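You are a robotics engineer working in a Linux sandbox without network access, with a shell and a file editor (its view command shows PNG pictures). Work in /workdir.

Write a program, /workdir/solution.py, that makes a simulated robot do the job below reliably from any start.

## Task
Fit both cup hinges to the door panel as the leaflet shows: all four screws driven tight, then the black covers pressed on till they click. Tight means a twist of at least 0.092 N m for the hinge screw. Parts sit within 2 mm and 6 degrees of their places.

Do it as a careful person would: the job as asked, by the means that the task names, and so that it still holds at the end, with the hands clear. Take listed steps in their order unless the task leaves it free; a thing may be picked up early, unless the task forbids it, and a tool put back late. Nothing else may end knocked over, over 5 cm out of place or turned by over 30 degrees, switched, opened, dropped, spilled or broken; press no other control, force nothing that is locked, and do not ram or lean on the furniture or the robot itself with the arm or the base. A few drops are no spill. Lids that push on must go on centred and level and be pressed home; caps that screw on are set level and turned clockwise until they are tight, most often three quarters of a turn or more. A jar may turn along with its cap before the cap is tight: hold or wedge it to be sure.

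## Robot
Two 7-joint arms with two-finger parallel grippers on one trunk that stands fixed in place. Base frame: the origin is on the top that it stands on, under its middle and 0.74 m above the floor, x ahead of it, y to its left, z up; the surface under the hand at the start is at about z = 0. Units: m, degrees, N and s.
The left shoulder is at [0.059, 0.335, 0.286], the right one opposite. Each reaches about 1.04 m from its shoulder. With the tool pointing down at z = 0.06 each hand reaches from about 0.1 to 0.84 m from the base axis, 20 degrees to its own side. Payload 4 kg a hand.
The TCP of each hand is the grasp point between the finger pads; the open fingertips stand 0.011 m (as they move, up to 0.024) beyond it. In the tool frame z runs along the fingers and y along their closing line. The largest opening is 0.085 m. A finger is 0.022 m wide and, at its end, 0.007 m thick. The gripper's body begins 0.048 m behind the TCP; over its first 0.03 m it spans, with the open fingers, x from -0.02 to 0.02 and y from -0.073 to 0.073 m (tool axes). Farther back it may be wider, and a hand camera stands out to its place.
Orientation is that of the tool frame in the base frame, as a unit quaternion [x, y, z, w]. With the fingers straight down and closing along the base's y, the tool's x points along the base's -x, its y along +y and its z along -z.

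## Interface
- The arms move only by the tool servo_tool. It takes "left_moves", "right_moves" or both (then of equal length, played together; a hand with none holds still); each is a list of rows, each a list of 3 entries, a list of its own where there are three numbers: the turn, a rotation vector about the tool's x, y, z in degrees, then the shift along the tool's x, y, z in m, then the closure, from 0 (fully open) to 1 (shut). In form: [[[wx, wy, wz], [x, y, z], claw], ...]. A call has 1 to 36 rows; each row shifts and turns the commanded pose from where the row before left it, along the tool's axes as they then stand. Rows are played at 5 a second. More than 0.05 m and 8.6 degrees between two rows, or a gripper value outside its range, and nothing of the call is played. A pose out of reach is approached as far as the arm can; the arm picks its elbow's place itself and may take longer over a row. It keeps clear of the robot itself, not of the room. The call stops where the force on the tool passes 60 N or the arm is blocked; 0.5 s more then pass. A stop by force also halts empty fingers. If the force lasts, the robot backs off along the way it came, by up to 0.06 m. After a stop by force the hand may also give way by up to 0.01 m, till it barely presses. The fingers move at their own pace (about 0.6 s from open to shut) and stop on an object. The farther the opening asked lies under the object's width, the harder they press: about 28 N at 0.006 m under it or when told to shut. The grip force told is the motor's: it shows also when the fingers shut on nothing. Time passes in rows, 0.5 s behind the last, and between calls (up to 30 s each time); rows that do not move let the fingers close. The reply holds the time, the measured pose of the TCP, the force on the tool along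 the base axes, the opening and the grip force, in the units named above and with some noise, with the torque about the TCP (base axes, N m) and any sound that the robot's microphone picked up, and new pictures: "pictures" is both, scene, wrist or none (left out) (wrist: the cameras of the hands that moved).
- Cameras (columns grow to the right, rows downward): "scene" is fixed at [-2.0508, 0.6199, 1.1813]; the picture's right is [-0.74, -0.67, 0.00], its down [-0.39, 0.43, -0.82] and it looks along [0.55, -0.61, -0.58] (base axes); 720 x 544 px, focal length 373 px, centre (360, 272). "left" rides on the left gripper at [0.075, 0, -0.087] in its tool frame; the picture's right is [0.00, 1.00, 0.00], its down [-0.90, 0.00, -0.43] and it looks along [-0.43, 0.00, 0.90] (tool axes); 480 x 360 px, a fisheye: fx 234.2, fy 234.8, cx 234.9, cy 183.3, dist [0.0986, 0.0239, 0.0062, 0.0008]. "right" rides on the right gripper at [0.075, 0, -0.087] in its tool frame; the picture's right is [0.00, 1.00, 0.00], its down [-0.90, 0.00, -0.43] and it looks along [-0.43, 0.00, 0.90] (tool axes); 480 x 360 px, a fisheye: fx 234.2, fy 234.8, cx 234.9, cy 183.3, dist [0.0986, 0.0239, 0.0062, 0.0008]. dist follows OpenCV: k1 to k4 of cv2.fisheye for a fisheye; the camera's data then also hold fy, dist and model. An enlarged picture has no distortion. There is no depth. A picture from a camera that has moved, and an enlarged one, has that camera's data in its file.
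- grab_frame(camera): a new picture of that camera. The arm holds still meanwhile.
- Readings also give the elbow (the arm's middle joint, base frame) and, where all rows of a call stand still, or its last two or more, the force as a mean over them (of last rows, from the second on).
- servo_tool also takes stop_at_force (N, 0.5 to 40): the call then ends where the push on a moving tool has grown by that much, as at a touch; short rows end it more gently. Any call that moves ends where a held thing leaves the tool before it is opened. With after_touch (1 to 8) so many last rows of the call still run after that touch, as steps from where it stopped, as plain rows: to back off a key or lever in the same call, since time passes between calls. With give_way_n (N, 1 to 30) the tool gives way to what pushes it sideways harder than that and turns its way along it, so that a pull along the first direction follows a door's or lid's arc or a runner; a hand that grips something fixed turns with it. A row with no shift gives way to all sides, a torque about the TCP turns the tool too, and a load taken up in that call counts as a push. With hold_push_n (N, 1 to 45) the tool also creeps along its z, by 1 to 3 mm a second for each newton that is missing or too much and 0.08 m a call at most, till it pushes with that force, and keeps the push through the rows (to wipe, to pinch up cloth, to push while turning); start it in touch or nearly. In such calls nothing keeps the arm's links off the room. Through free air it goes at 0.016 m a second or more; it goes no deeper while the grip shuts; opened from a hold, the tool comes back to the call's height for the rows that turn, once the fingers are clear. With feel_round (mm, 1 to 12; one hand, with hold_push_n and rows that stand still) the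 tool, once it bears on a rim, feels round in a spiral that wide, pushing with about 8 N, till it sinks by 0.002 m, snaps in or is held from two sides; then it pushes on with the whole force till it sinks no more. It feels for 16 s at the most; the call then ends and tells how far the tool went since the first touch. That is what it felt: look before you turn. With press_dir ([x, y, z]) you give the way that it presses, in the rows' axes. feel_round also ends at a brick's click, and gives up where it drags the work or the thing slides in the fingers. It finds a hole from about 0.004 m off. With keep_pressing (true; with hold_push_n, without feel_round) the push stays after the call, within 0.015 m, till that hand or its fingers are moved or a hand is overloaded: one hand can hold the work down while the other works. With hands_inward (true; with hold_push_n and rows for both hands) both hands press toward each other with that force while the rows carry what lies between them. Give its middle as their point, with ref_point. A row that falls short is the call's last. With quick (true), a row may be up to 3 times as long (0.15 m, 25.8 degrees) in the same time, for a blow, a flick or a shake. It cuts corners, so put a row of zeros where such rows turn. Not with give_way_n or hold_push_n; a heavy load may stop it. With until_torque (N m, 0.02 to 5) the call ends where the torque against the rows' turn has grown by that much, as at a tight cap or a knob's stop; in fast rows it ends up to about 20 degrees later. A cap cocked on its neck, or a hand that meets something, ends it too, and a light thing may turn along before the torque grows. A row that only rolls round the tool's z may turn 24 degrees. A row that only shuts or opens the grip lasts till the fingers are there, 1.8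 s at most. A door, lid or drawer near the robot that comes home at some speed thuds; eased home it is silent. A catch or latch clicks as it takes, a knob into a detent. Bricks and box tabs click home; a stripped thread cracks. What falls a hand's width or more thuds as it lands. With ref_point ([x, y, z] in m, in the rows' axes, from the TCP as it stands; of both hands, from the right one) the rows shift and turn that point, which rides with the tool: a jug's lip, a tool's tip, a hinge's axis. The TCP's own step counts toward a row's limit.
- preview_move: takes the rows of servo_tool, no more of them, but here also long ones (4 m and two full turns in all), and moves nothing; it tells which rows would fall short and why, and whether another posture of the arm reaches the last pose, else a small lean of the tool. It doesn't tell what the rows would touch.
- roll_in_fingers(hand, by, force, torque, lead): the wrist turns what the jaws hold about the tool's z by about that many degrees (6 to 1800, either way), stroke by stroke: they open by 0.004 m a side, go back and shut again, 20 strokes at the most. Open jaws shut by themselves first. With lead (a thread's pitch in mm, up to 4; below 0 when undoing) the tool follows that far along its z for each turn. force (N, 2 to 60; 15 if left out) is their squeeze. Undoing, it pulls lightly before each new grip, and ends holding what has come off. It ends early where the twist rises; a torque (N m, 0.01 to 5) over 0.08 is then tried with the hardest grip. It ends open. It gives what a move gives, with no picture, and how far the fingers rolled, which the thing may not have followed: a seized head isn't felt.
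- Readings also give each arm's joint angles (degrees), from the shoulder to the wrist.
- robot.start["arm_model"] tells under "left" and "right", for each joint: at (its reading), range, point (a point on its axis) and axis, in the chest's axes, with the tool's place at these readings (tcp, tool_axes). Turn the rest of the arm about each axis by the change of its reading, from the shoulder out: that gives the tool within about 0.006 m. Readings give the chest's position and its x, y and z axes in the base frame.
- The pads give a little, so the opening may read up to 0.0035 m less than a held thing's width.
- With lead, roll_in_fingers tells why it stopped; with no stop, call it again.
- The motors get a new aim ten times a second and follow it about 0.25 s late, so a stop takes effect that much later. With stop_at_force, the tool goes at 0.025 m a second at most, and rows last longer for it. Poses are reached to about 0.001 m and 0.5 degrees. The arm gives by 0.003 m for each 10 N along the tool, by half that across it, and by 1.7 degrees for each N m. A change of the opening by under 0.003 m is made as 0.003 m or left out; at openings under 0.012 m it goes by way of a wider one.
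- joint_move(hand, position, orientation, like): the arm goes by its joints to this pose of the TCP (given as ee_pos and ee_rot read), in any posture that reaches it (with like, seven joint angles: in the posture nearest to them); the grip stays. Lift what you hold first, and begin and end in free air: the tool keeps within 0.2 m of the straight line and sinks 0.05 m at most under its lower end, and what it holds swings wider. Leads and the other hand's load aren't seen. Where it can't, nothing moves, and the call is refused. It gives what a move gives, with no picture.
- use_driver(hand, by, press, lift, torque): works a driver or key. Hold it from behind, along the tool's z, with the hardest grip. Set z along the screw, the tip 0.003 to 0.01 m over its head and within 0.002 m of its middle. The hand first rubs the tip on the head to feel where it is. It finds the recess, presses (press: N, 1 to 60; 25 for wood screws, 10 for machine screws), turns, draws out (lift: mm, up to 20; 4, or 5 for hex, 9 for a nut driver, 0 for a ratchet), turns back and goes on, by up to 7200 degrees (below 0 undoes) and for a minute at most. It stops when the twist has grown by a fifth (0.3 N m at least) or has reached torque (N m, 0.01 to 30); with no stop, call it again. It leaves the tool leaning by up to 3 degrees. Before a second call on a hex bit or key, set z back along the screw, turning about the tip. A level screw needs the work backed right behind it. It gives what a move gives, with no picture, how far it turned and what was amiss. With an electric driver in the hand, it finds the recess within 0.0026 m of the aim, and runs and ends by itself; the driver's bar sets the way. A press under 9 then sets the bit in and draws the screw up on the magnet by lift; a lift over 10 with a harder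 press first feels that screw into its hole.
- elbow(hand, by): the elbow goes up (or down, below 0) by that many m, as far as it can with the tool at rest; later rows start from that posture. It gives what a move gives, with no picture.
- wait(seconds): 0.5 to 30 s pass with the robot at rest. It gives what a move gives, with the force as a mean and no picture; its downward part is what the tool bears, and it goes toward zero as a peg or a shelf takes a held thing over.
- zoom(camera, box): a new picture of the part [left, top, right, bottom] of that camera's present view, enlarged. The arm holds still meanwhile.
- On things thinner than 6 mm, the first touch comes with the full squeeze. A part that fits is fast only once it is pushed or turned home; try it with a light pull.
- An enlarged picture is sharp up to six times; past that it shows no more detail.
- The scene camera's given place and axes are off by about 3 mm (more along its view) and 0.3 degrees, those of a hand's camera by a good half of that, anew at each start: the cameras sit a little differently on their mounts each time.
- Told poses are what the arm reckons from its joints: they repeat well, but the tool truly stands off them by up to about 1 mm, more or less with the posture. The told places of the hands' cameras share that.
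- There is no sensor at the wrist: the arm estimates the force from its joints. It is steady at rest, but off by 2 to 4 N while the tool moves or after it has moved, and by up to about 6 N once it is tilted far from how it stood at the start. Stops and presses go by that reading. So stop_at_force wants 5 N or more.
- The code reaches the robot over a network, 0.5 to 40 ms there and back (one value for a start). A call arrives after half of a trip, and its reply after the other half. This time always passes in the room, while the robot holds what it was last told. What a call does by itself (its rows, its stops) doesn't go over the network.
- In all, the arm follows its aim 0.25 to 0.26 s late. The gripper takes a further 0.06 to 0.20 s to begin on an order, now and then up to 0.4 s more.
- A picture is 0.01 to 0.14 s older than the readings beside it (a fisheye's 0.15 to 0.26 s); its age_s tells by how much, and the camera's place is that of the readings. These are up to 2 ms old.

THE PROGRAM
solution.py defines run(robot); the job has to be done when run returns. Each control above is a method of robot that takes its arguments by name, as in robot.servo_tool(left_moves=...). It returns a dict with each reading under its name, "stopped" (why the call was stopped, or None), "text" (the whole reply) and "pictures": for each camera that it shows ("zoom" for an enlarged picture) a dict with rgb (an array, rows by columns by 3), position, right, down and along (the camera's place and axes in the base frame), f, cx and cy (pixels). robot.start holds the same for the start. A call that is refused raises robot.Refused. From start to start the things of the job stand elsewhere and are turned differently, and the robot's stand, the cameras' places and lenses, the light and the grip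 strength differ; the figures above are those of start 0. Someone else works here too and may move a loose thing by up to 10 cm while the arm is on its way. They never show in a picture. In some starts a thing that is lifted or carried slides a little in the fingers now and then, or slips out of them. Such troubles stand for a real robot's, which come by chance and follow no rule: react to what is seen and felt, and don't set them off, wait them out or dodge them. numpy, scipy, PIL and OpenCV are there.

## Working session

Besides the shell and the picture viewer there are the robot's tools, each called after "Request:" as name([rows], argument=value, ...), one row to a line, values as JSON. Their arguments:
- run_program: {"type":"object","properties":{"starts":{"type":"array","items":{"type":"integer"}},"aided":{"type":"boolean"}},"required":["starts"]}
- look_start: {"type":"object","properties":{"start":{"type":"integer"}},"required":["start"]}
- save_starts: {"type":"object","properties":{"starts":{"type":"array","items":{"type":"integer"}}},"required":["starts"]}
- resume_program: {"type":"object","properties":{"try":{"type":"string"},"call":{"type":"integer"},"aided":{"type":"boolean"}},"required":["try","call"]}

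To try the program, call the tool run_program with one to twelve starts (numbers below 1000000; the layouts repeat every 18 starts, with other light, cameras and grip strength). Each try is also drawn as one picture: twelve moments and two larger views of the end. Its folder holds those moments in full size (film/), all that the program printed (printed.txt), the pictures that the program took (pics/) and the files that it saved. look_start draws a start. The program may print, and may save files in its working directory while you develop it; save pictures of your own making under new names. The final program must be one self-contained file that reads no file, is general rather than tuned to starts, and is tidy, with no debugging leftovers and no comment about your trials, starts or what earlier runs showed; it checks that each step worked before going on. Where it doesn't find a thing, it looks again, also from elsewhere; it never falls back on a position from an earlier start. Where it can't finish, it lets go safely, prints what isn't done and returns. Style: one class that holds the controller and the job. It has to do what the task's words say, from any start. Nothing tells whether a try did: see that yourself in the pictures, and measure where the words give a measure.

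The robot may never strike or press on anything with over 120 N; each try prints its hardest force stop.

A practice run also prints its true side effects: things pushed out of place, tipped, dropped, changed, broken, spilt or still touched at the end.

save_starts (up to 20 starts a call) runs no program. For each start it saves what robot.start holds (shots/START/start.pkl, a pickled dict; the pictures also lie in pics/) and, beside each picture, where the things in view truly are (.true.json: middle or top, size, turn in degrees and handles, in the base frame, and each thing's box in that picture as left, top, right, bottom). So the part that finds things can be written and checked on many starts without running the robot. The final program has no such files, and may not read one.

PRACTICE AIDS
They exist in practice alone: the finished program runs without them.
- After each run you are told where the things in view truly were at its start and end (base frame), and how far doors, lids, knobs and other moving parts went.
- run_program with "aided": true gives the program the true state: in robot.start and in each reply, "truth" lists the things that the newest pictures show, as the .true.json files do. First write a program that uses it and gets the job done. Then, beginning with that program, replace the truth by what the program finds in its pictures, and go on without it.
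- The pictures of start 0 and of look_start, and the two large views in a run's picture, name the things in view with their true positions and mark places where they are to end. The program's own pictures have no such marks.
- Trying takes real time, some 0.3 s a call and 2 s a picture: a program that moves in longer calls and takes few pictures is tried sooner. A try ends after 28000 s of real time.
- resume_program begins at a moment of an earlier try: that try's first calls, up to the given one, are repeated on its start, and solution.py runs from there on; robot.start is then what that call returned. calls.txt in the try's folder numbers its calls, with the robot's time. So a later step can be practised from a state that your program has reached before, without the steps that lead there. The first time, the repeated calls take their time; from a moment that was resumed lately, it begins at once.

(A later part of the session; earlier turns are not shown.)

View /workdir/pics/m1.png

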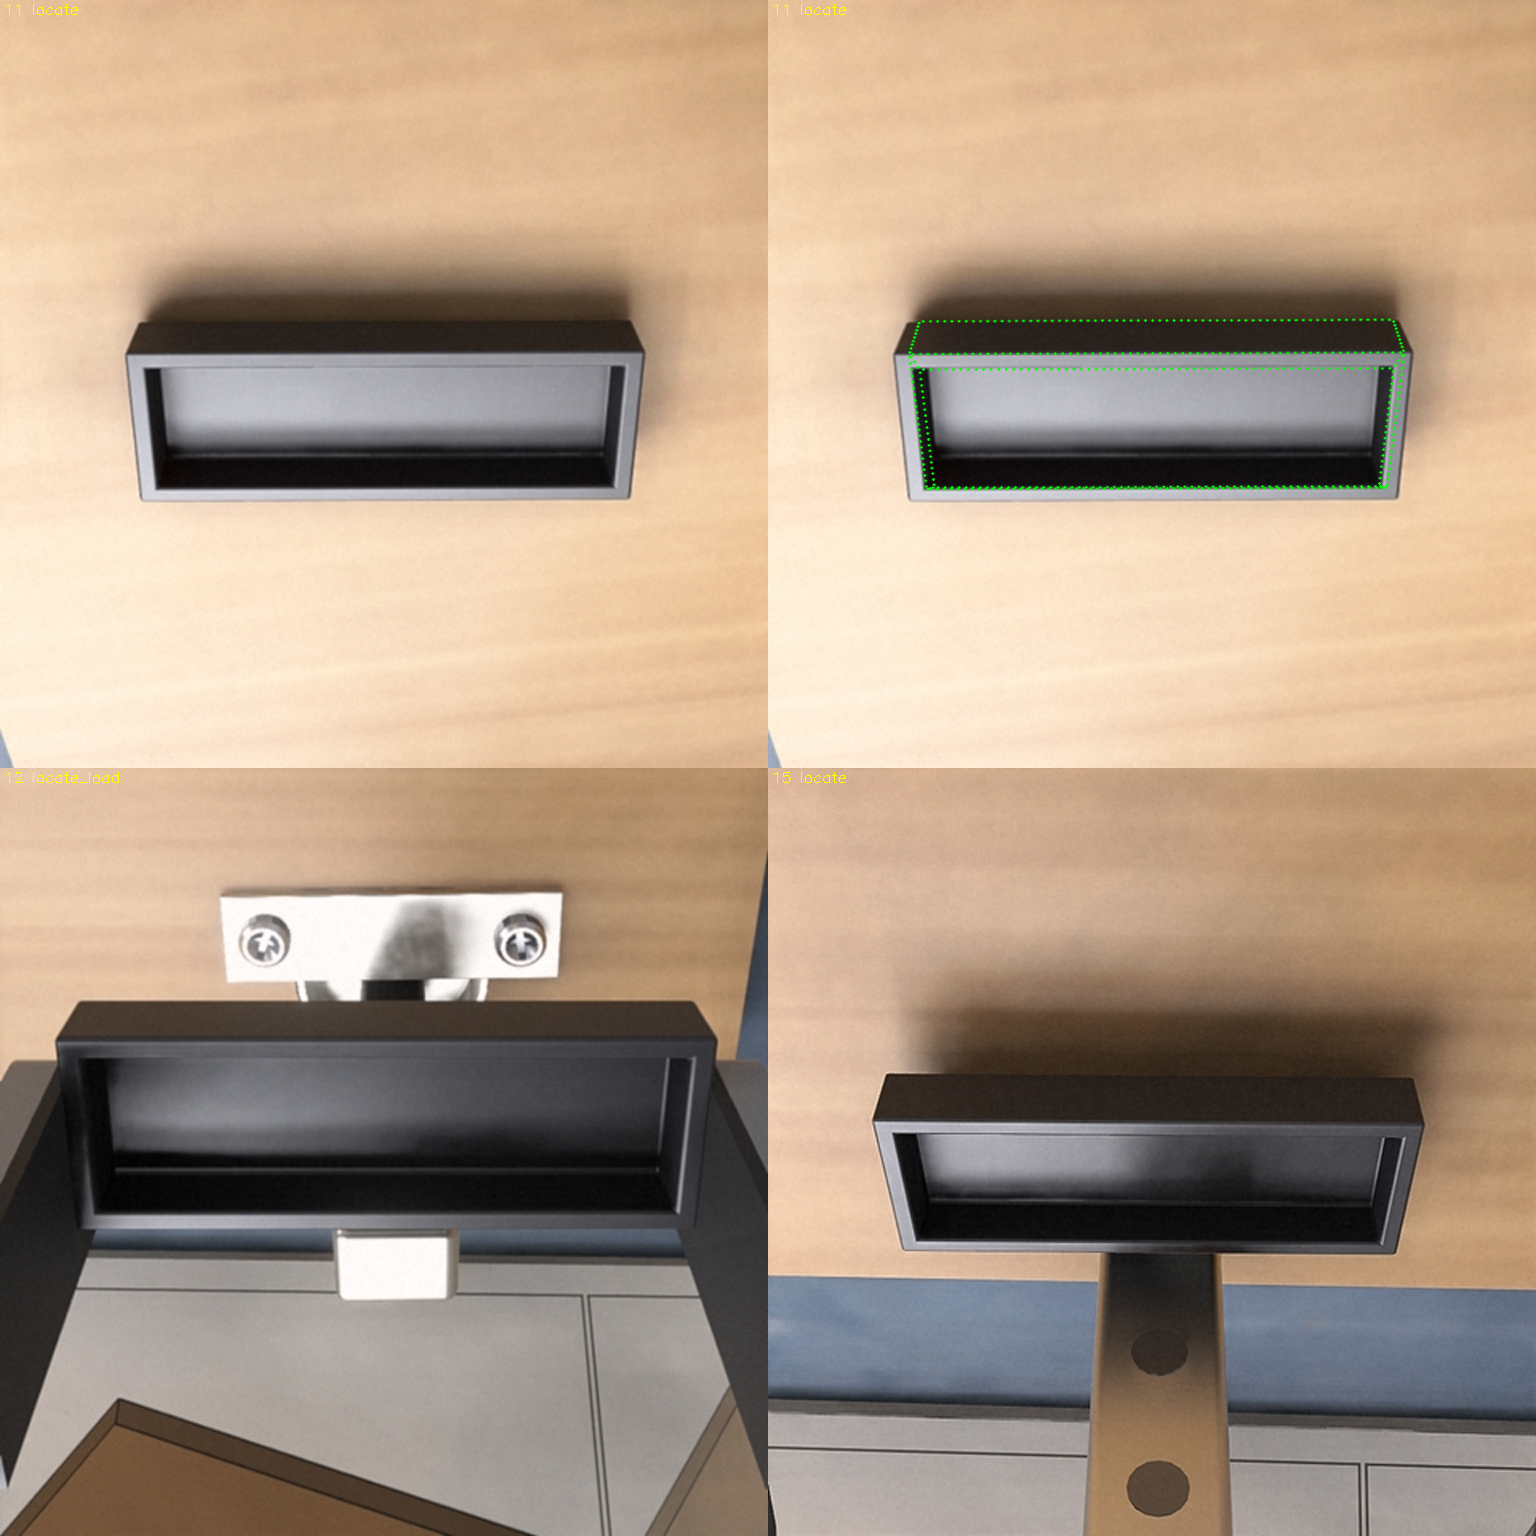

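```bash
cd /workdir && cat src/c_shapes.py && cat sv.py lib.py
```

```text
# ---------------------------------------------------------------- shapes (sizes in mm)

def rectangle(length, width, x=0.0, y=0.0):
    return np.array([[-1, -1], [1, -1], [1, 1], [-1, 1]]) * [length / 2, width / 2] + [x, y]


def circle(diameter, x=0.0, y=0.0, corners=32):
    angles = np.arange(corners) * 2 * np.pi / corners
    return np.stack([np.cos(angles), np.sin(angles)], 1) * diameter / 2 + [x, y]


def at_height(outline, z):
    return np.column_stack([outline, np.full(len(outline), z)]) * MM


def solid(*layers):
    """The convex body round layers (outline, z): its faces, and its edges with their two normals."""
    corners = np.vstack([at_height(*layer) for layer in layers])
    hull = spatial.ConvexHull(corners)
    normals = hull.equations[:, :3]
    edges = [(*corners[np.delete(face, k)], normals[i], normals[j], normals[i] @ normals[j] < 0.8)
             for i, face in enumerate(hull.simplices) for k, j in enumerate(hull.neighbors[i])
             if j > i and normals[i] @ normals[j] < 0.9999]
    return Item(faces=np.unique(hull.equations.round(7), axis=0), edges=edges, weight=1.0, corners=corners)


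def prism(outline, low, top):
    return solid((outline, low), (outline, top))


def loop(corners, normal=UP, weight=1.0):
    """A closed line, seen from the side that the normal points to."""
    edges = [(a, b, normal, normal, True) for a, b in zip(corners, np.roll(corners, 1, 0))]
    return Item(faces=None, edges=edges, weight=weight)


def line(outline, z, weight=1.0):
    """A closed line on an upward face, such as the rim of a hole."""
    return loop(at_height(outline, z), UP, weight)


def sheet(width, foot, top, normal=UP):
    """The rim of a standing rectangle whose lower and upper edges run along y at (x, z)."""
    return loop(np.array([[x, side * width / 2, z] for (x, z), side in
                          ((foot, -1), (foot, 1), (top, 1), (top, -1))]) * MM, normal)


def thread(diameter, low, top, pitch, weight):
    """The ridges of a thread, as far as they face the eye."""
    turns = np.arange(0, (top - low) / pitch, 1 / 12)
    normals = np.array([direction(360 * turn) for turn in turns])
    corners = (normals * diameter / 2 + UP * (low + pitch * turns[:, None])) * MM
    edges = [(a, b, n, m, True) for a, b, n, m in zip(corners, corners[1:], normals, normals[1:])]
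    return Item(faces=None, edges=edges, weight=weight)


def facets(diameter, low, top, weight):
    """Lines up a round wall, for the edges between its flats."""
    normals = [direction(angle) for angle in range(0, 360, 20)]
    edges = [(*[(n * diameter / 2 + UP * z) * MM for z in (low, top)], n, n, True) for n in normals]
    return Item(faces=None, edges=edges, weight=weight)


def shape(spacing, *pieces, boxes=(), name='', share=0.7, **traits):
    """A model: points along all edges of the pieces to match, and boxes to keep clear of."""
    samples, solids = [], [piece for piece in pieces if piece.faces is not None]
    for piece in pieces:
        for a, b, first, second, sharp in piece.edges:
            count = int(np.ceil(np.linalg.norm(b - a) / (spacing * MM)))
            samples += [(a + (b - a) * (k + 0.5) / count, (b - a) / count, first, second, sharp,
                         piece.weight) for k in range(count)]
    points, steps, first, second, sharp, weights = map(np.array, zip(*samples))
    return Item(points=points, steps=steps, normals=(first, second), sharp=sharp, weights=weights,
                bodies=[piece.faces for piece in solids], corners=[piece.corners for piece in solids],
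                middle=(points.min(0) + points.max(0)) / 2, name=name, share=share, **traits,
                boxes=extents(*boxes) or [(piece.corners.min(0), piece.corners.max(0)) for piece in solids])


def lying(model, pitch, middle, **traits):
    """The same part at rest on another side, with its middle over the origin and in its level."""
    rest = placed(pitch=pitch)
    centre, lowest = apply(rest, np.array(middle) * MM), apply(rest, model.points)[:, 2].min()
    rest[:3, 3] = -centre[0], -centre[1], -lowest
    return Item(**{**vars(model), 'rest': rest, 'level': centre[2] - lowest, 'coarse': model, **traits})


def extents(*ranges):
    """Boxes, as their low and high corners, from their ranges in x, y and z."""
    return [np.reshape(numbers, (3, 2)).T * MM for numbers in ranges]


def room(*ranges):
    """A model that is only kept clear of."""
    return Item(name='', boxes=extents(*ranges))


def pad_end(opening):
    """How far the fingertips stand beyond the TCP; they swing on links."""
    return np.sqrt((57.49 * MM) ** 2 - (opening / 2 - 5.5 * MM) ** 2) - 33 * MM


@lru_cache(None)
def fingers(millimetres):
    """The model of both finger pads, in the tool's frame, at an opening."""
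    end, angles = pad_end(millimetres * MM) / MM, np.radians(np.linspace(0, 90, 5))
    profile = [(side * (6.5 + 4.5 * np.cos(angle)), end - 4.5 + 4.5 * np.sin(angle))
               for side in (-1, 1) for angle in angles] + [(-11, end - 37.5), (11, end - 37.5)]
    return shape(1, *[solid(*[([(x, side * (millimetres / 2 + y)) for y in layer], z) for x, z in profile])
                      for side in (-1, 1) for layer in ((0.15, 1.75), (1.75, 6.85))])


PANEL_TOP, CUP_FLOOR = 18 * MM, 6.5 * MM
CUPS = [(77.5, -85.0), (77.5, 85.0)]
FLANGE_X, HOLES_Y, POST_X = -9.5, (-22.5, 22.5), 10.0
PANEL = shape(2, prism(rectangle(200, 300), 0, 18), *[line(circle(35.4, x, y), 18, 2) for x, y in CUPS],
              *[line(circle(4.3, x + FLANGE_X, y + dy, 16), 18, 4) for x, y in CUPS for dy in HOLES_Y],
              name='panel')

# A loose thing has its frame at rest on a support. It is searched for in a level over that support,
# with a grain and in turns; a picture of its size shows it, and from an agreement of sure on it counts.
FOOT = [solid((circle(34.6), 0.5), (circle(35), 11.1)), line(circle(32.4), 11.1),
        prism(rectangle(17, 59.8, FLANGE_X), 11.5, 13.1),
        *[line(circle(5.7, FLANGE_X, y, 16), 13.1, 3) for y in HOLES_Y]]
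POST = rectangle(12.7, 16.9, POST_X)
SPOTS = [loop(np.insert(circle(7.5, 0, z, 16), 0, 3.65, axis=1) * MM, direction(180)) for z in (40, 60.5)]
HINGE = shape(1, *FOOT, *SPOTS, solid((POST, 20.5), (POST, 74.3), (rectangle(11.2, 15.4, POST_X), 75)),
              name='hinge', rest=np.eye(4), level=13 * MM, grain=0.7 * MM, turns=range(0, 360, 6),
              size=0.055, sure=0.27, coarse=shape(1, *FOOT))
COVER = shape(1, solid((rectangle(23, 66), 0), (rectangle(23, 66), 8.5), (rectangle(20, 63), 10)),
              name='cover', rest=np.eye(4), level=8 * MM, grain=0.7 * MM, turns=range(-90, 90, 5),
              size=0.05, sure=0.27)
HOLLOW_COVER = shape(1, *[prism(rectangle(2.1, 66, x), 0, 8) for x in (-10.45, 10.45)],
                     *[prism(rectangle(18.8, 2.2, 0, y), 0, 8) for y in (-31.9, 31.9)],
                     solid((rectangle(23, 66), 8), (rectangle(20, 63), 10)),
                     loop(at_height(rectangle(18.6, 61.4), 7.9), -UP, 2), boxes=[(-11.5, 11.5, -33, 33, 0, 10)],
                     name='cover', grain=COVER.grain, turns=COVER.turns, size=COVER.size, sure=0.3)
SCREW = shape(0.4, solid((circle(8.9), -2.1), (circle(8.9), 0.8), (circle(7.1), 2.1)), line(circle(6.0), 2.1),
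              solid((circle(4.6), -2.1), (circle(4.6), -13.3), (circle(3.8), -14.4)),
              thread(4.8, -13.3, -3.1, 0.5, 0.25), facets(8.95, -2.1, 0.8, 0.5),
              name='screw', rest=placed((6 * MM, 0, 4.4 * MM), pitch=79), level=4 * MM, grain=0.15 * MM,
              turns=range(0, 360, 10), size=0.026, sure=0.08, share=1)

CROSS = np.array([[x * a - y * b, x * b + y * a] for a, b in ((1, 0), (0, 1), (-1, 0), (0, -1))
                  for x, y in ((5.1, -1), (5.1, 1), (1, 1))])
HANDLE = solid(*[(np.vstack([circle(diameter, x, y, 12) for x, y in rectangle(32, 32)]), 167 + side * half)
                 for diameter, half in ((10, 48), (8.7, 50.5), (5, 52.3), (0.5, 53)) for side in (-1, 1)])
DRIVER = shape(1.5, HANDLE, line(CROSS, 220, 3), prism(circle(24), 86, 114), prism(circle(6.2), 16, 86),
               solid((circle(1), 0), (circle(5), 6), (circle(5), 16)),
               *[sheet(26, (21 * side, 124), (21 * side, 190), np.array([side, 0, 0])) for side in (-1, 1)],
               name='driver', rest=placed(UP * 6 * MM), level=0.226, grain=0.6 * MM, turns=range(-45, 46, 5),
               size=0.07, sure=0.2)
BLOCK = shape(2, prism(rectangle(105, 70), 0, 70), line(circle(11), 70, 3),
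              name='tool block', rest=np.eye(4), level=0.07, grain=MM, turns=range(-45, 46, 5), size=0.085, sure=0.2)

# Until it is screwed down, a hinge hangs on its flange and leans in the cup.
LEAN = placed((-MM, 0, 11.5 * MM), pitch=3) @ placed((MM, 0, -11.5 * MM))
STANDING, DRIVEN, SCREW_TIP = placed(UP * 13.3 * MM), placed(UP * 3.7 * MM), -UP * 14.4 * MM
BARE_HOLE = shape(0.4, line(circle(5.7), 1.6), line(circle(4.3), 0))
UPRIGHT_SCREWS = [lying(SCREW, pitch, (0, 0, z), turns=[0]) for pitch, z in ((0, 2.1), (180, -2.1))]
LEANING_SCREWS = [lying(SCREW, pitch, SCREW_TIP / MM, sunk=sunk * MM) for pitch, sunk in ((32, 2), (46, 0.5), (60, 0))]

SCREW_BLOCK = shape(4, line(rectangle(40, 136), 16), *[line(circle(5, 0, y, 6), 16) for y in (-48, -16, 16, 48)],
                    boxes=[(-21, 21, -69, 69, 0, 16)])
LEAFLET = shape(12, sheet(420, (0, 0), (0, 327)), boxes=[(-2, 200, -213, 213, 0, 329), (-20, 0, -213, 213, 90, 329)])
RACK = shape(8, sheet(193, (90, 13), (84, 155)),
             *[line(rectangle(5, length, 54 - 36 * k), 52) for k, length in enumerate((188, 188, 117, 117, 117))],
             boxes=[(-110, 110, -63, 63, 0, 53), (12, 60, -98, 98, 0, 53), (80, 95, -101, 101, 0, 157)])
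HAND_TOOLS = room((-190, 30, 58, 102, 0, 33))
WALL = room((0, 500, -2000, 2000, 0, 1500))
UNSEEN = room((-500, 1500, -2000, 0, 0, 268))
UPPER_ARM = room(*[(-a, a, -b, b, 230, 750) for a, b in ((82, 34), (34, 82), (62, 62))])
STAND = room((-1000, 1500, -2000, 2000, -100, 0), (-120, 74, -30, 30, 82, 102), (-42, 42, -33, 33, 0, 82),
             (-16, 16, -16, 16, 0, 250), (-28, 28, -28, 28, 250, 900),
             *[(x - a, x + a, y - b, y + b, 0, top) for x, y, top in ((0, 0, 50), (60, 330, 340), (60, -330, 340))
               for a, b in ((51, 20), (20, 51), (38, 38))])
# sv.py RUN cols scale n1 n2 ... : montage of stored views, with the fits made on them ('-' prefix: no overlay)
from lib import *
run,cols,scale=sys.argv[1],int(sys.argv[2]),float(sys.argv[3]); R=views(run)
try: F=loadpk(rundir(run)+'/fits.pk')
except FileNotFoundError: F=[]
ims=[]
for a in sys.argv[4:]:
    n=abs(int(a)); r=R[n]; v=V_(r)
    items=[] if a[0]=='-' else [(globals()[f['model']],f['frame']) for f in F if f['n']==n and f['model'] in globals() and f['model'] not in ('ORANGE','joined')][-1:]
    ims.append(draw(v,items,scale,text=f"{n} {r['ctx'][-1]}"))
h=max(i.shape[0] for i in ims); w=max(i.shape[1] for i in ims)
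ims=[cv2.copyMakeBorder(i,0,h-i.shape[0],0,w-i.shape[1],0) for i in ims]
while len(ims)%cols: ims.append(ims[0]*0)
cv2.imwrite('pics/m1.png',np.vstack([np.hstack(ims[k:k+cols]) for k in range(0,len(ims),cols)]))
import glob,pickle,time,json,os,sys
for f in sorted(glob.glob('/workdir/src/[a-m]_*.py')): exec(compile(open(f).read(),f,'exec'))
from mont import montage
np.set_printoptions(precision=4,suppress=True,linewidth=170)
HINGE1, HINGE2, HINGE3, HINGE4, HINGE5, HINGE6 = HINGES[1:]; COVER1, COVER2, COVER3 = COVERS[1:]
def old(run,n): return as_view(pickle.load(open(glob.glob(f'runs/{run}*/v{n:03d}_*.pkl')[0],'rb'))['pic'])
def draw(view,items,scale=2,others=(),text=''):
    im=cv2.resize(view.rgb[...,::-1],None,fx=scale,fy=scale,interpolation=cv2.INTER_CUBIC)
    for k,(m,f) in enumerate(items):
        p,_,_=outline(m,f,view,others)
        for u in (project(view,apply(f,p))+0.5)*scale-0.5:
            if abs(u).max()<5000: cv2.circle(im,(int(u[0]*16),int(u[1]*16)),12,(0,255,0),-1,cv2.LINE_AA,4)
    cv2.putText(im,text,(3,14),0,0.5,(0,255,255),1)
    return im
def desc(f): return (f[:3,3]*1000).round(2).tolist(), Rotation.from_matrix(f[:3,:3]).as_euler('ZYX',degrees=True).round(1).tolist()
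def rec(run): return pickle.load(open(glob.glob(f'runs/{run}*/views.pkl')[0],'rb'))
def ground(v,z,px=(240,240)):
    d=v.frame[:3,:3]@np.array([*((np.array(px)-v.centre)/v.focus),1]); return v.frame[:3,3]+d*(z-v.frame[2,3])/d[2]
def truth(V,name):
    return list({tuple(t['centre']):t for v in V for t in v['truth'] if t['name'].startswith(name)}.values())
def loadpk(path):
    out=[]
    with open(path,'rb') as f:
        while True:
            try: out.append(pickle.load(f))
            except EOFError: return out
def rundir(run): return sorted(glob.glob(f'/workdir/runs/{run}*'))[0]
def views(run):
    R={r['n']:r for r in loadpk(rundir(run)+'/views.pk')}
    return R
def V_(r,mask=True,load=False):
    front=[(fingers(round(r['opening']/MM)),r['tool'])] if mask else []
    if load and r['load']: front.append((globals()[r['load']],r['tool']@r['hold']))
    return as_view({**r['pic'],'rgb':cv2.imdecode(r['pic']['rgb'],1)[...,::-1]},r['cam'] if 'cam' in r else told_camera(r['pic'])@placed(r['offset']),front)
RUNS=lambda p:[d[len('/workdir/runs/'):] for d in sorted(glob.glob('/workdir/runs/'+p+'*'))]
def job_at(r,drop=()):
    """A HingeFitter without a robot that knows what the run knew at a view."""
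    g=globals()
    j=HingeFitter.__new__(HingeFitter); j.things=[]; j.mirages=[]; j.missed_at=[]; j.load=None; j.setbacks=0
    j.cups=[Item(seat=placed((x*MM,y*MM,CUP_FLOOR)),hinge=None) for x,y in CUPS]; j.holes=[Item(cup=c,y=y,screw=None) for c in j.cups for y in HOLES_Y]
    for m,f,s in r['things']:
        if m in drop and s is None: continue
        t=j.add(g[m],f); t.seat=s
        if m=='PANEL': j.panel=t
        if m=='WALL': j.wall=t
        if m=='HINGE' and s is not None: j.cups[int(s[1,3]>0)].hinge=t
    return j
```

```bash
cd /workdir && cat src/e_room.py
```

```text
# ---------------------------------------------------------------- room to move

def hand_spheres(opening):
    """Spheres (x, y, z, radius) in the tool's frame that fill the fingers, wrist and camera."""
    half, end = opening / MM / 2, pad_end(opening) / MM
    finger = [(x, half + 3.5, end - back, 3.5) for x in (-7.5, 0, 7.5) for back in (3.5, 11, 19, 27)]
    finger += [(0, half + 8, end - 32, 10), (0, half + 18, end - 48, 15), (0, half / 2 + 8, end - 62, 20),
               (0, half / 2 + 40, -72, 16)]
    body = [(0, 0, -100, 39), (0, 0, -130, 42), (0, 0, -165, 45), (0, 0, -200, 45), (0, 0, -235, 45),
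            (0, 0, -270, 46), (0, 0, -310, 55), (82, 0, -102, 25), (50, 0, -125, 25), (-38, 0, -98, 20)]
    return np.array(finger + [(x, -y, z, radius) for x, y, z, radius in finger] + body) * MM


def load_spheres(model, hold):
    """Points all over a held thing's boxes, as spheres in the tool's frame."""
    points = [point for low, high in model.boxes for point in
              product(*[np.linspace(a, b, int((b - a) / 0.025) + 2) for a, b in zip(low, high)])]
    return np.column_stack([apply(hold, points), np.zeros(len(points))])


def carried(frames, spheres):
    """The spheres of a tool at each of its frames."""
    centres = spheres[:, :3] @ frames[..., :3, :3].swapaxes(-1, -2) + frames[..., None, :3, 3]
    return np.concatenate([centres, np.broadcast_to(spheres[:, 3:], centres.shape[:-1] + (1,))], -1)


def link_spheres(shoulder, elbow, wrist):
    """Spheres along the upper arm and the forearm."""
    centres = np.stack([a + (b - a) * part for a, b in ((shoulder, elbow), (elbow, wrist))
                        for part in (0.4, 0.6, 0.8, 1.0)], -2)
    return np.concatenate([centres, np.full(centres.shape[:-1] + (1,), 0.048)], -1)


def boxes_of(things):
    return [(shifted(thing.frame, thing.frame[:3, :3] @ (low + high) / 2), (high - low) / 2)
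            for thing in things for low, high in thing.model.boxes]


def gaps(spheres, boxes, margin):
    """How far each sphere is from the nearest box; boxes over margin below it don't count."""
    flat = spheres.reshape(-1, 4)
    result, lowest = np.full(len(flat), 1.0), flat[:, 2] - flat[:, 3] - margin
    for frame, half in boxes:
        near = np.flatnonzero(lowest < frame[2, 3] + np.abs(frame[2, :3]) @ half)
        outside = np.abs((flat[near, :3] - frame[:3, 3]) @ frame[:3, :3]) - half
        distance = np.linalg.norm(np.maximum(outside, 0), axis=1) + np.minimum(outside.max(1, initial=-1), 0)
        result[near] = np.minimum(result[near], distance - flat[near, 3])
    return result.reshape(spheres.shape[:-1])


def screened(point, eye, boxes, margin):
    """Whether one of the boxes, grown by the margin, holds a point or hides it from the eye."""
    bodies = [np.column_stack([np.vstack([np.eye(3), -np.eye(3)]), -np.tile(half + margin, 2)]) @ inverse(frame)
              for frame, half in boxes]
    return hidden(point[None], eye, bodies)[0]


def strain(arm, frames, spheres, boxes):
    """The cost of each row of tool frames for an arm with its elbow up: infinite where one of them
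    is out of reach or has no room, and high near the limits of the joints."""
    upper, fore, last = arm.lengths
    wrist = frames[..., :3, 3] - last * frames[..., :3, 2]
    reach, along = np.linalg.norm(wrist - arm.shoulder, axis=-1, keepdims=True), unit(wrist - arm.shoulder)
    foot = np.minimum((upper ** 2 - fore ** 2 + reach ** 2) / (2 * reach), upper)
    elbow = arm.shoulder + along * foot + unit(UP - along * along[..., 2:]) * np.sqrt(upper ** 2 - foot ** 2)
    forearm = np.einsum('...i,...ij', unit(wrist - elbow), frames[..., :3, :3])
    bend, roll, reach = np.degrees(np.arccos(forearm[..., 2])), np.abs(heading(forearm)), reach[..., 0]
    cost = (((reach - 0.5) / 0.22) ** 4 + (np.maximum(roll - 135, 0) / 30) ** 2
            + (np.maximum(np.abs(bend - 62) - 35, 0) / 18) ** 2)
    cost = np.where((reach > 0.26) & (reach < 0.715) & (bend < 120), cost, np.inf).max(1)
    near = np.isfinite(cost)
    spheres = np.concatenate([carried(frames[near], spheres), link_spheres(arm.shoulder, elbow[near], wrist[near])], 2)
    gap = gaps(spheres, boxes + arm.fence, 0).min((1, 2), initial=1)
    cost[near] += np.where(gap < 0, np.inf, 3 * np.maximum(1 - gap / (8 * MM), 0) ** 2)
    return cost


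def path(centre, start, goal, height, bend, haste, count):
    """Tool poses from start to goal: up to the height, across, and down again. With bend they go
    round the centre, with haste the tool hangs straight on the way. The first and the last five
    are on the upright legs."""
    ends = np.array([start, goal])
    ends[:, 2] = np.maximum(ends[:, 2], height)
    across, offsets = np.linspace(*ends, count + 1), ends[:, :2] - centre[:2]
    part = np.linspace(0, 1, count + 1) ** (1 + haste)
    across[:, 4] = start[4] * part[::-1] + goal[4] * part
    if bend:
        radius = np.linspace(*np.linalg.norm(offsets, axis=1), count + 1)
        angle = np.radians(np.linspace(*heading(offsets), count + 1))
        across[:, :2] = centre[:2] + (radius * [np.cos(angle), np.sin(angle)]).T
    return np.vstack([np.linspace(start, ends[0], 6)[:-1], across, np.linspace(ends[1], goal, 6)[1:]])


def route(arm, joints, start, goal, spheres, boxes):
    """The best way between two tool frames that keeps the arm inside its limits and clear of
    the boxes: its frames, its cost and the joint angles at its end. None if there is no way.
    Wrist and links that are near a box at the start need only come no nearer."""
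    start, goal = tool_pose(start), tool_pose(goal)
    turn = wrap(goal[3] - start[3])
    for winding in (turn, turn - np.copysign(360, turn)):
        goal[3] = start[3] + winding
        count = int(max(np.linalg.norm(goal[:3] - start[:3]) / 0.025, np.linalg.norm(goal[3:] - start[3:]) / 7.5)) + 1
        poses = np.array([path(arm.shoulder, start, goal, min(start[2], goal[2]) + rise, bend, haste, count)
                          for rise in (0, 0.025, 0.06, 0.12, 0.2, 0.3) for bend in (True, False)
                          for haste in ((0, 2) if max(abs(start[4]), abs(goal[4])) > 30 and count > 8 else (0,))])
        frames = tool_frames(poses)
        angles, places, misses = follow(arm, np.tile(joints, (len(poses), 1)), frames)
        slack = np.degrees(np.minimum(angles - arm.limits[:, 0], arm.limits[:, 1] - angles)).min(2)
        able = (slack >= min(3, slack[0, 0] - 0.5)).all(1) & (misses[:, 1:] < 0.01).all(1)
        if not able.any():
            continue
        frames, angles, slack = frames[able], angles[able], slack[able]
        links = link_spheres(arm.shoulder, places[able][..., 3, :], places[able][..., 5, :])
        body = np.concatenate([carried(frames, spheres), links], 2)
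        gap = gaps(body, boxes + arm.fence, 0.025)
        margins = np.minimum(np.minimum(np.arange(count + 1), np.arange(count, -1, -1)) + 1, 4) * 3 * MM
        needed = np.concatenate([[min(gap[0, 0].min() - MM, 0)] * 5, margins, [0] * 5])[:, None]
        needed = np.where(body[0, 0, :, 3] > 0.03, np.minimum(needed, gap[0, 0] - MM), needed)
        cost = (np.linalg.norm(np.diff(frames[..., :3, 3], axis=1), axis=2).sum(1)
                + 0.05 * np.abs(np.diff(angles, axis=1)).sum((1, 2))
                + 0.5 * np.maximum(1 - gap[:, 5:-5].min((1, 2)) / 0.025, 0)
                + np.maximum(1 - slack[:, 5:].min(1) / 20, 0) ** 2 + 2 * np.maximum(1 - slack[:, -1] / 25, 0) ** 2
                + (angles[:, -1, 2] / 1.5) ** 4 + 3 * np.clip(1 - angles[:, 5:, 5].min(1) / 0.4, 0, 1) ** 2)
        cost[(gap < needed).any((1, 2))] = np.inf
        if np.isfinite(cost.min()):
            return Item(frames=frames[cost.argmin()], cost=cost.min(), joints=angles[cost.argmin(), -1])
    return None


# ---------------------------------------------------------------- ways to hold the parts

def grasp(model, point, yaw, pitch, spot, width, opening, cost, final=True):
    """A hold in which a point of the resting part, given from its place on the table, lies at a
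    spot of the tool. Only a final one serves to fit the part; the others can set it aside."""
    hold = placed(spot) @ inverse(tool_frames([*point, yaw, pitch])) @ model.rest
    return Item(hold=hold, spot=np.array(spot), width=width * MM, opening=opening * MM, cost=cost, final=final)


def low_spot(depth, pitch, width, aside=0):
    """The spot of the pads that lies depth over their lowest point: at their end or corner."""
    inset = depth / (abs(np.sin(np.radians(pitch))) + np.cos(np.radians(pitch)))
    return np.array([-np.sign(pitch) * (11 - inset) if pitch else aside, 0, pad_end(width * MM) / MM - inset]) * MM


PITCHES = (0, 20, -20, 40, -35, 60)
HEAD = SCREW.rest[:3, 3]

# A part is approached from and lifted to its hover. In the fingers it is looked at in its details
# (point, size); it may have slid down by its play, swung between the pads, and moved with its freedom.
vars(HINGE).update(hover=0.065, details=[((0, 0, 0.008), 0.05)], play=0.046, swing=28, freedom='xyzY', grasps=[
    grasp(HINGE, (POST_X * MM, 0, 0.042), yaw + skew, pitch, (0, 0, 0.01), width, 38,
          abs(yaw) / 150 + abs(pitch) / 25 + abs(skew) / 8, not skew)
    for yaw, width in ((0, 16.9), (90, 12.7), (-90, 12.7), (180, 16.9)) for pitch in PITCHES for skew in (0, -22, 22)])
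vars(DRIVER).update(
    hover=0.09, details=[((0, 0, 0.06), 0.05), ((0, 0, 0.205), 0.04)], play=0.024, swing=0, freedom='xyzXY',
    grasps=[grasp(DRIVER, UP * 0.205, yaw, 0, (-2 * MM, 0, 0), 42, 72, 0) for yaw in (0, 180)])
vars(SCREW).update(hover=0.03, details=[(SCREW.middle, 0.02)], play=0.004, swing=0, freedom='yzX', grasps=[
    *[grasp(SCREW, HEAD, 0, pitch, low_spot(3.9, pitch, 8.9), 8.9, 20, abs(pitch - 62) / 20) for pitch in (54, 62, 70)],
    *[grasp(SCREW, HEAD, yaw, 0, low_spot(3.6, 0, 8.9, aside), 8.9, 18, 0.4, False)
      for yaw in (0, 180) for aside in (-7, 7)],
    *[grasp(SCREW, HEAD, yaw + skew, pitch, low_spot(3.6, pitch, 8.9), 8.9, 18 + abs(skew) / 5,
            abs(pitch) / 40 + (skew / 22) ** 2, False)
      for yaw in (0, 180) for pitch in PITCHES for skew in (0, -15, 15, -30, 30, -45, 45)],
    *[grasp(SCREW, UP * 3.5 * MM, yaw + skew, pitch, low_spot(3, pitch, 16.5), 16.5, 27,
            2 + abs(pitch) / 30 + abs(skew) / 6, False)
      for yaw in (-90, 90) for pitch in PITCHES[:5] for skew in (0, -12, 12, -25, 25)]])


def fallen_hinge(pitch, face):
    """A hinge that has tipped over, so that a face of its post is on top. It is taken by the post."""
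    model = lying(HINGE, pitch, (face, 0, 35), size=0.065, hover=0.05)
    post = apply(model.rest, (POST_X * MM, 0, 0.045))
    model.grasps = [grasp(model, post, yaw, lean, low_spot(5, lean, 16.9), 16.9, 34, 0.3 - abs(lean) / 200)
                    for yaw in (0, 180) for lean in (0, 25, -25, 45, -45, 60)]
    return model


# A fallen hinge lies flat on one of two sides, or with one of its ends up on something.
HINGES = [HINGE] + [fallen_hinge(pitch + tilt, face) for tilt in (0, 15, -15)
                    for pitch, face in ((91, 3.65), (-109.5, 16.35))]


def cover_grasps(model, breadth):
    """Holds on a cover's ends or flanks. It can only be fitted when held upright by its ends."""
    return [grasp(model, UP * 5 * MM, yaw + skew, pitch, low_spot(3.5 if pitch else 3, pitch, width), width,
                  width + 19 + abs(skew) / 4, abs(pitch) / 40 + abs(skew) / 10,
                  model is COVER and width == 66 and not pitch)
            for yaw, width in ((0, 66), (90, breadth), (-90, breadth), (180, 66)) for pitch in PITCHES
            for skew in ((0,) if width == 66 else (0, -25, 25))]


def turning_grasps(model):
    """Holds on the ends of a flat cover with which it can also be stood on a flank."""
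    return [grasp(model, (direction(yaw) * offset + UP * 5) * MM, yaw, pitch, low_spot(3.5, pitch, 66),
                  66, 85, 0, False)
            for yaw in (0, 180) for pitch, offset in ((55, 4.5), (45, 6.5), (-35, -8))]


def fallen_cover(pitch, breadth, righted):
    """A cover on a flank or on its back. A quarter turn brings it onto one of its righted sides."""
    model = lying(HOLLOW_COVER, pitch, (0, 0, 5), hover=0.04, righted=righted)
    model.grasps = cover_grasps(model, breadth) + turning_grasps(model if pitch == 180 else COVER)
    return model


vars(COVER).update(hover=0.04, details=[((0, 0, 0.006), 0.04)], play=0.008, swing=0, freedom='xyzY',
                   grasps=cover_grasps(COVER, 23))
ON_FLANKS = [fallen_cover(pitch, 10, [COVER]) for pitch in (90, -90)]
COVERS = [COVER, *ON_FLANKS, fallen_cover(180, 23, ON_FLANKS)]

# Offsets that are tried in turn. A screw may sit deeper between the pads than the camera can tell,
# and a cover only goes on within about a millimetre of its place.
SCREW_AIMS = np.array([(x, 0, 0) for x in (0, 0.5, 1.5)]) * MM
COVER_AIMS = np.array([(x - 0.4, y, 0) for y in (0, 1.2, -1.2) for x in (0, -1.2, 1.2)]) * MM
```

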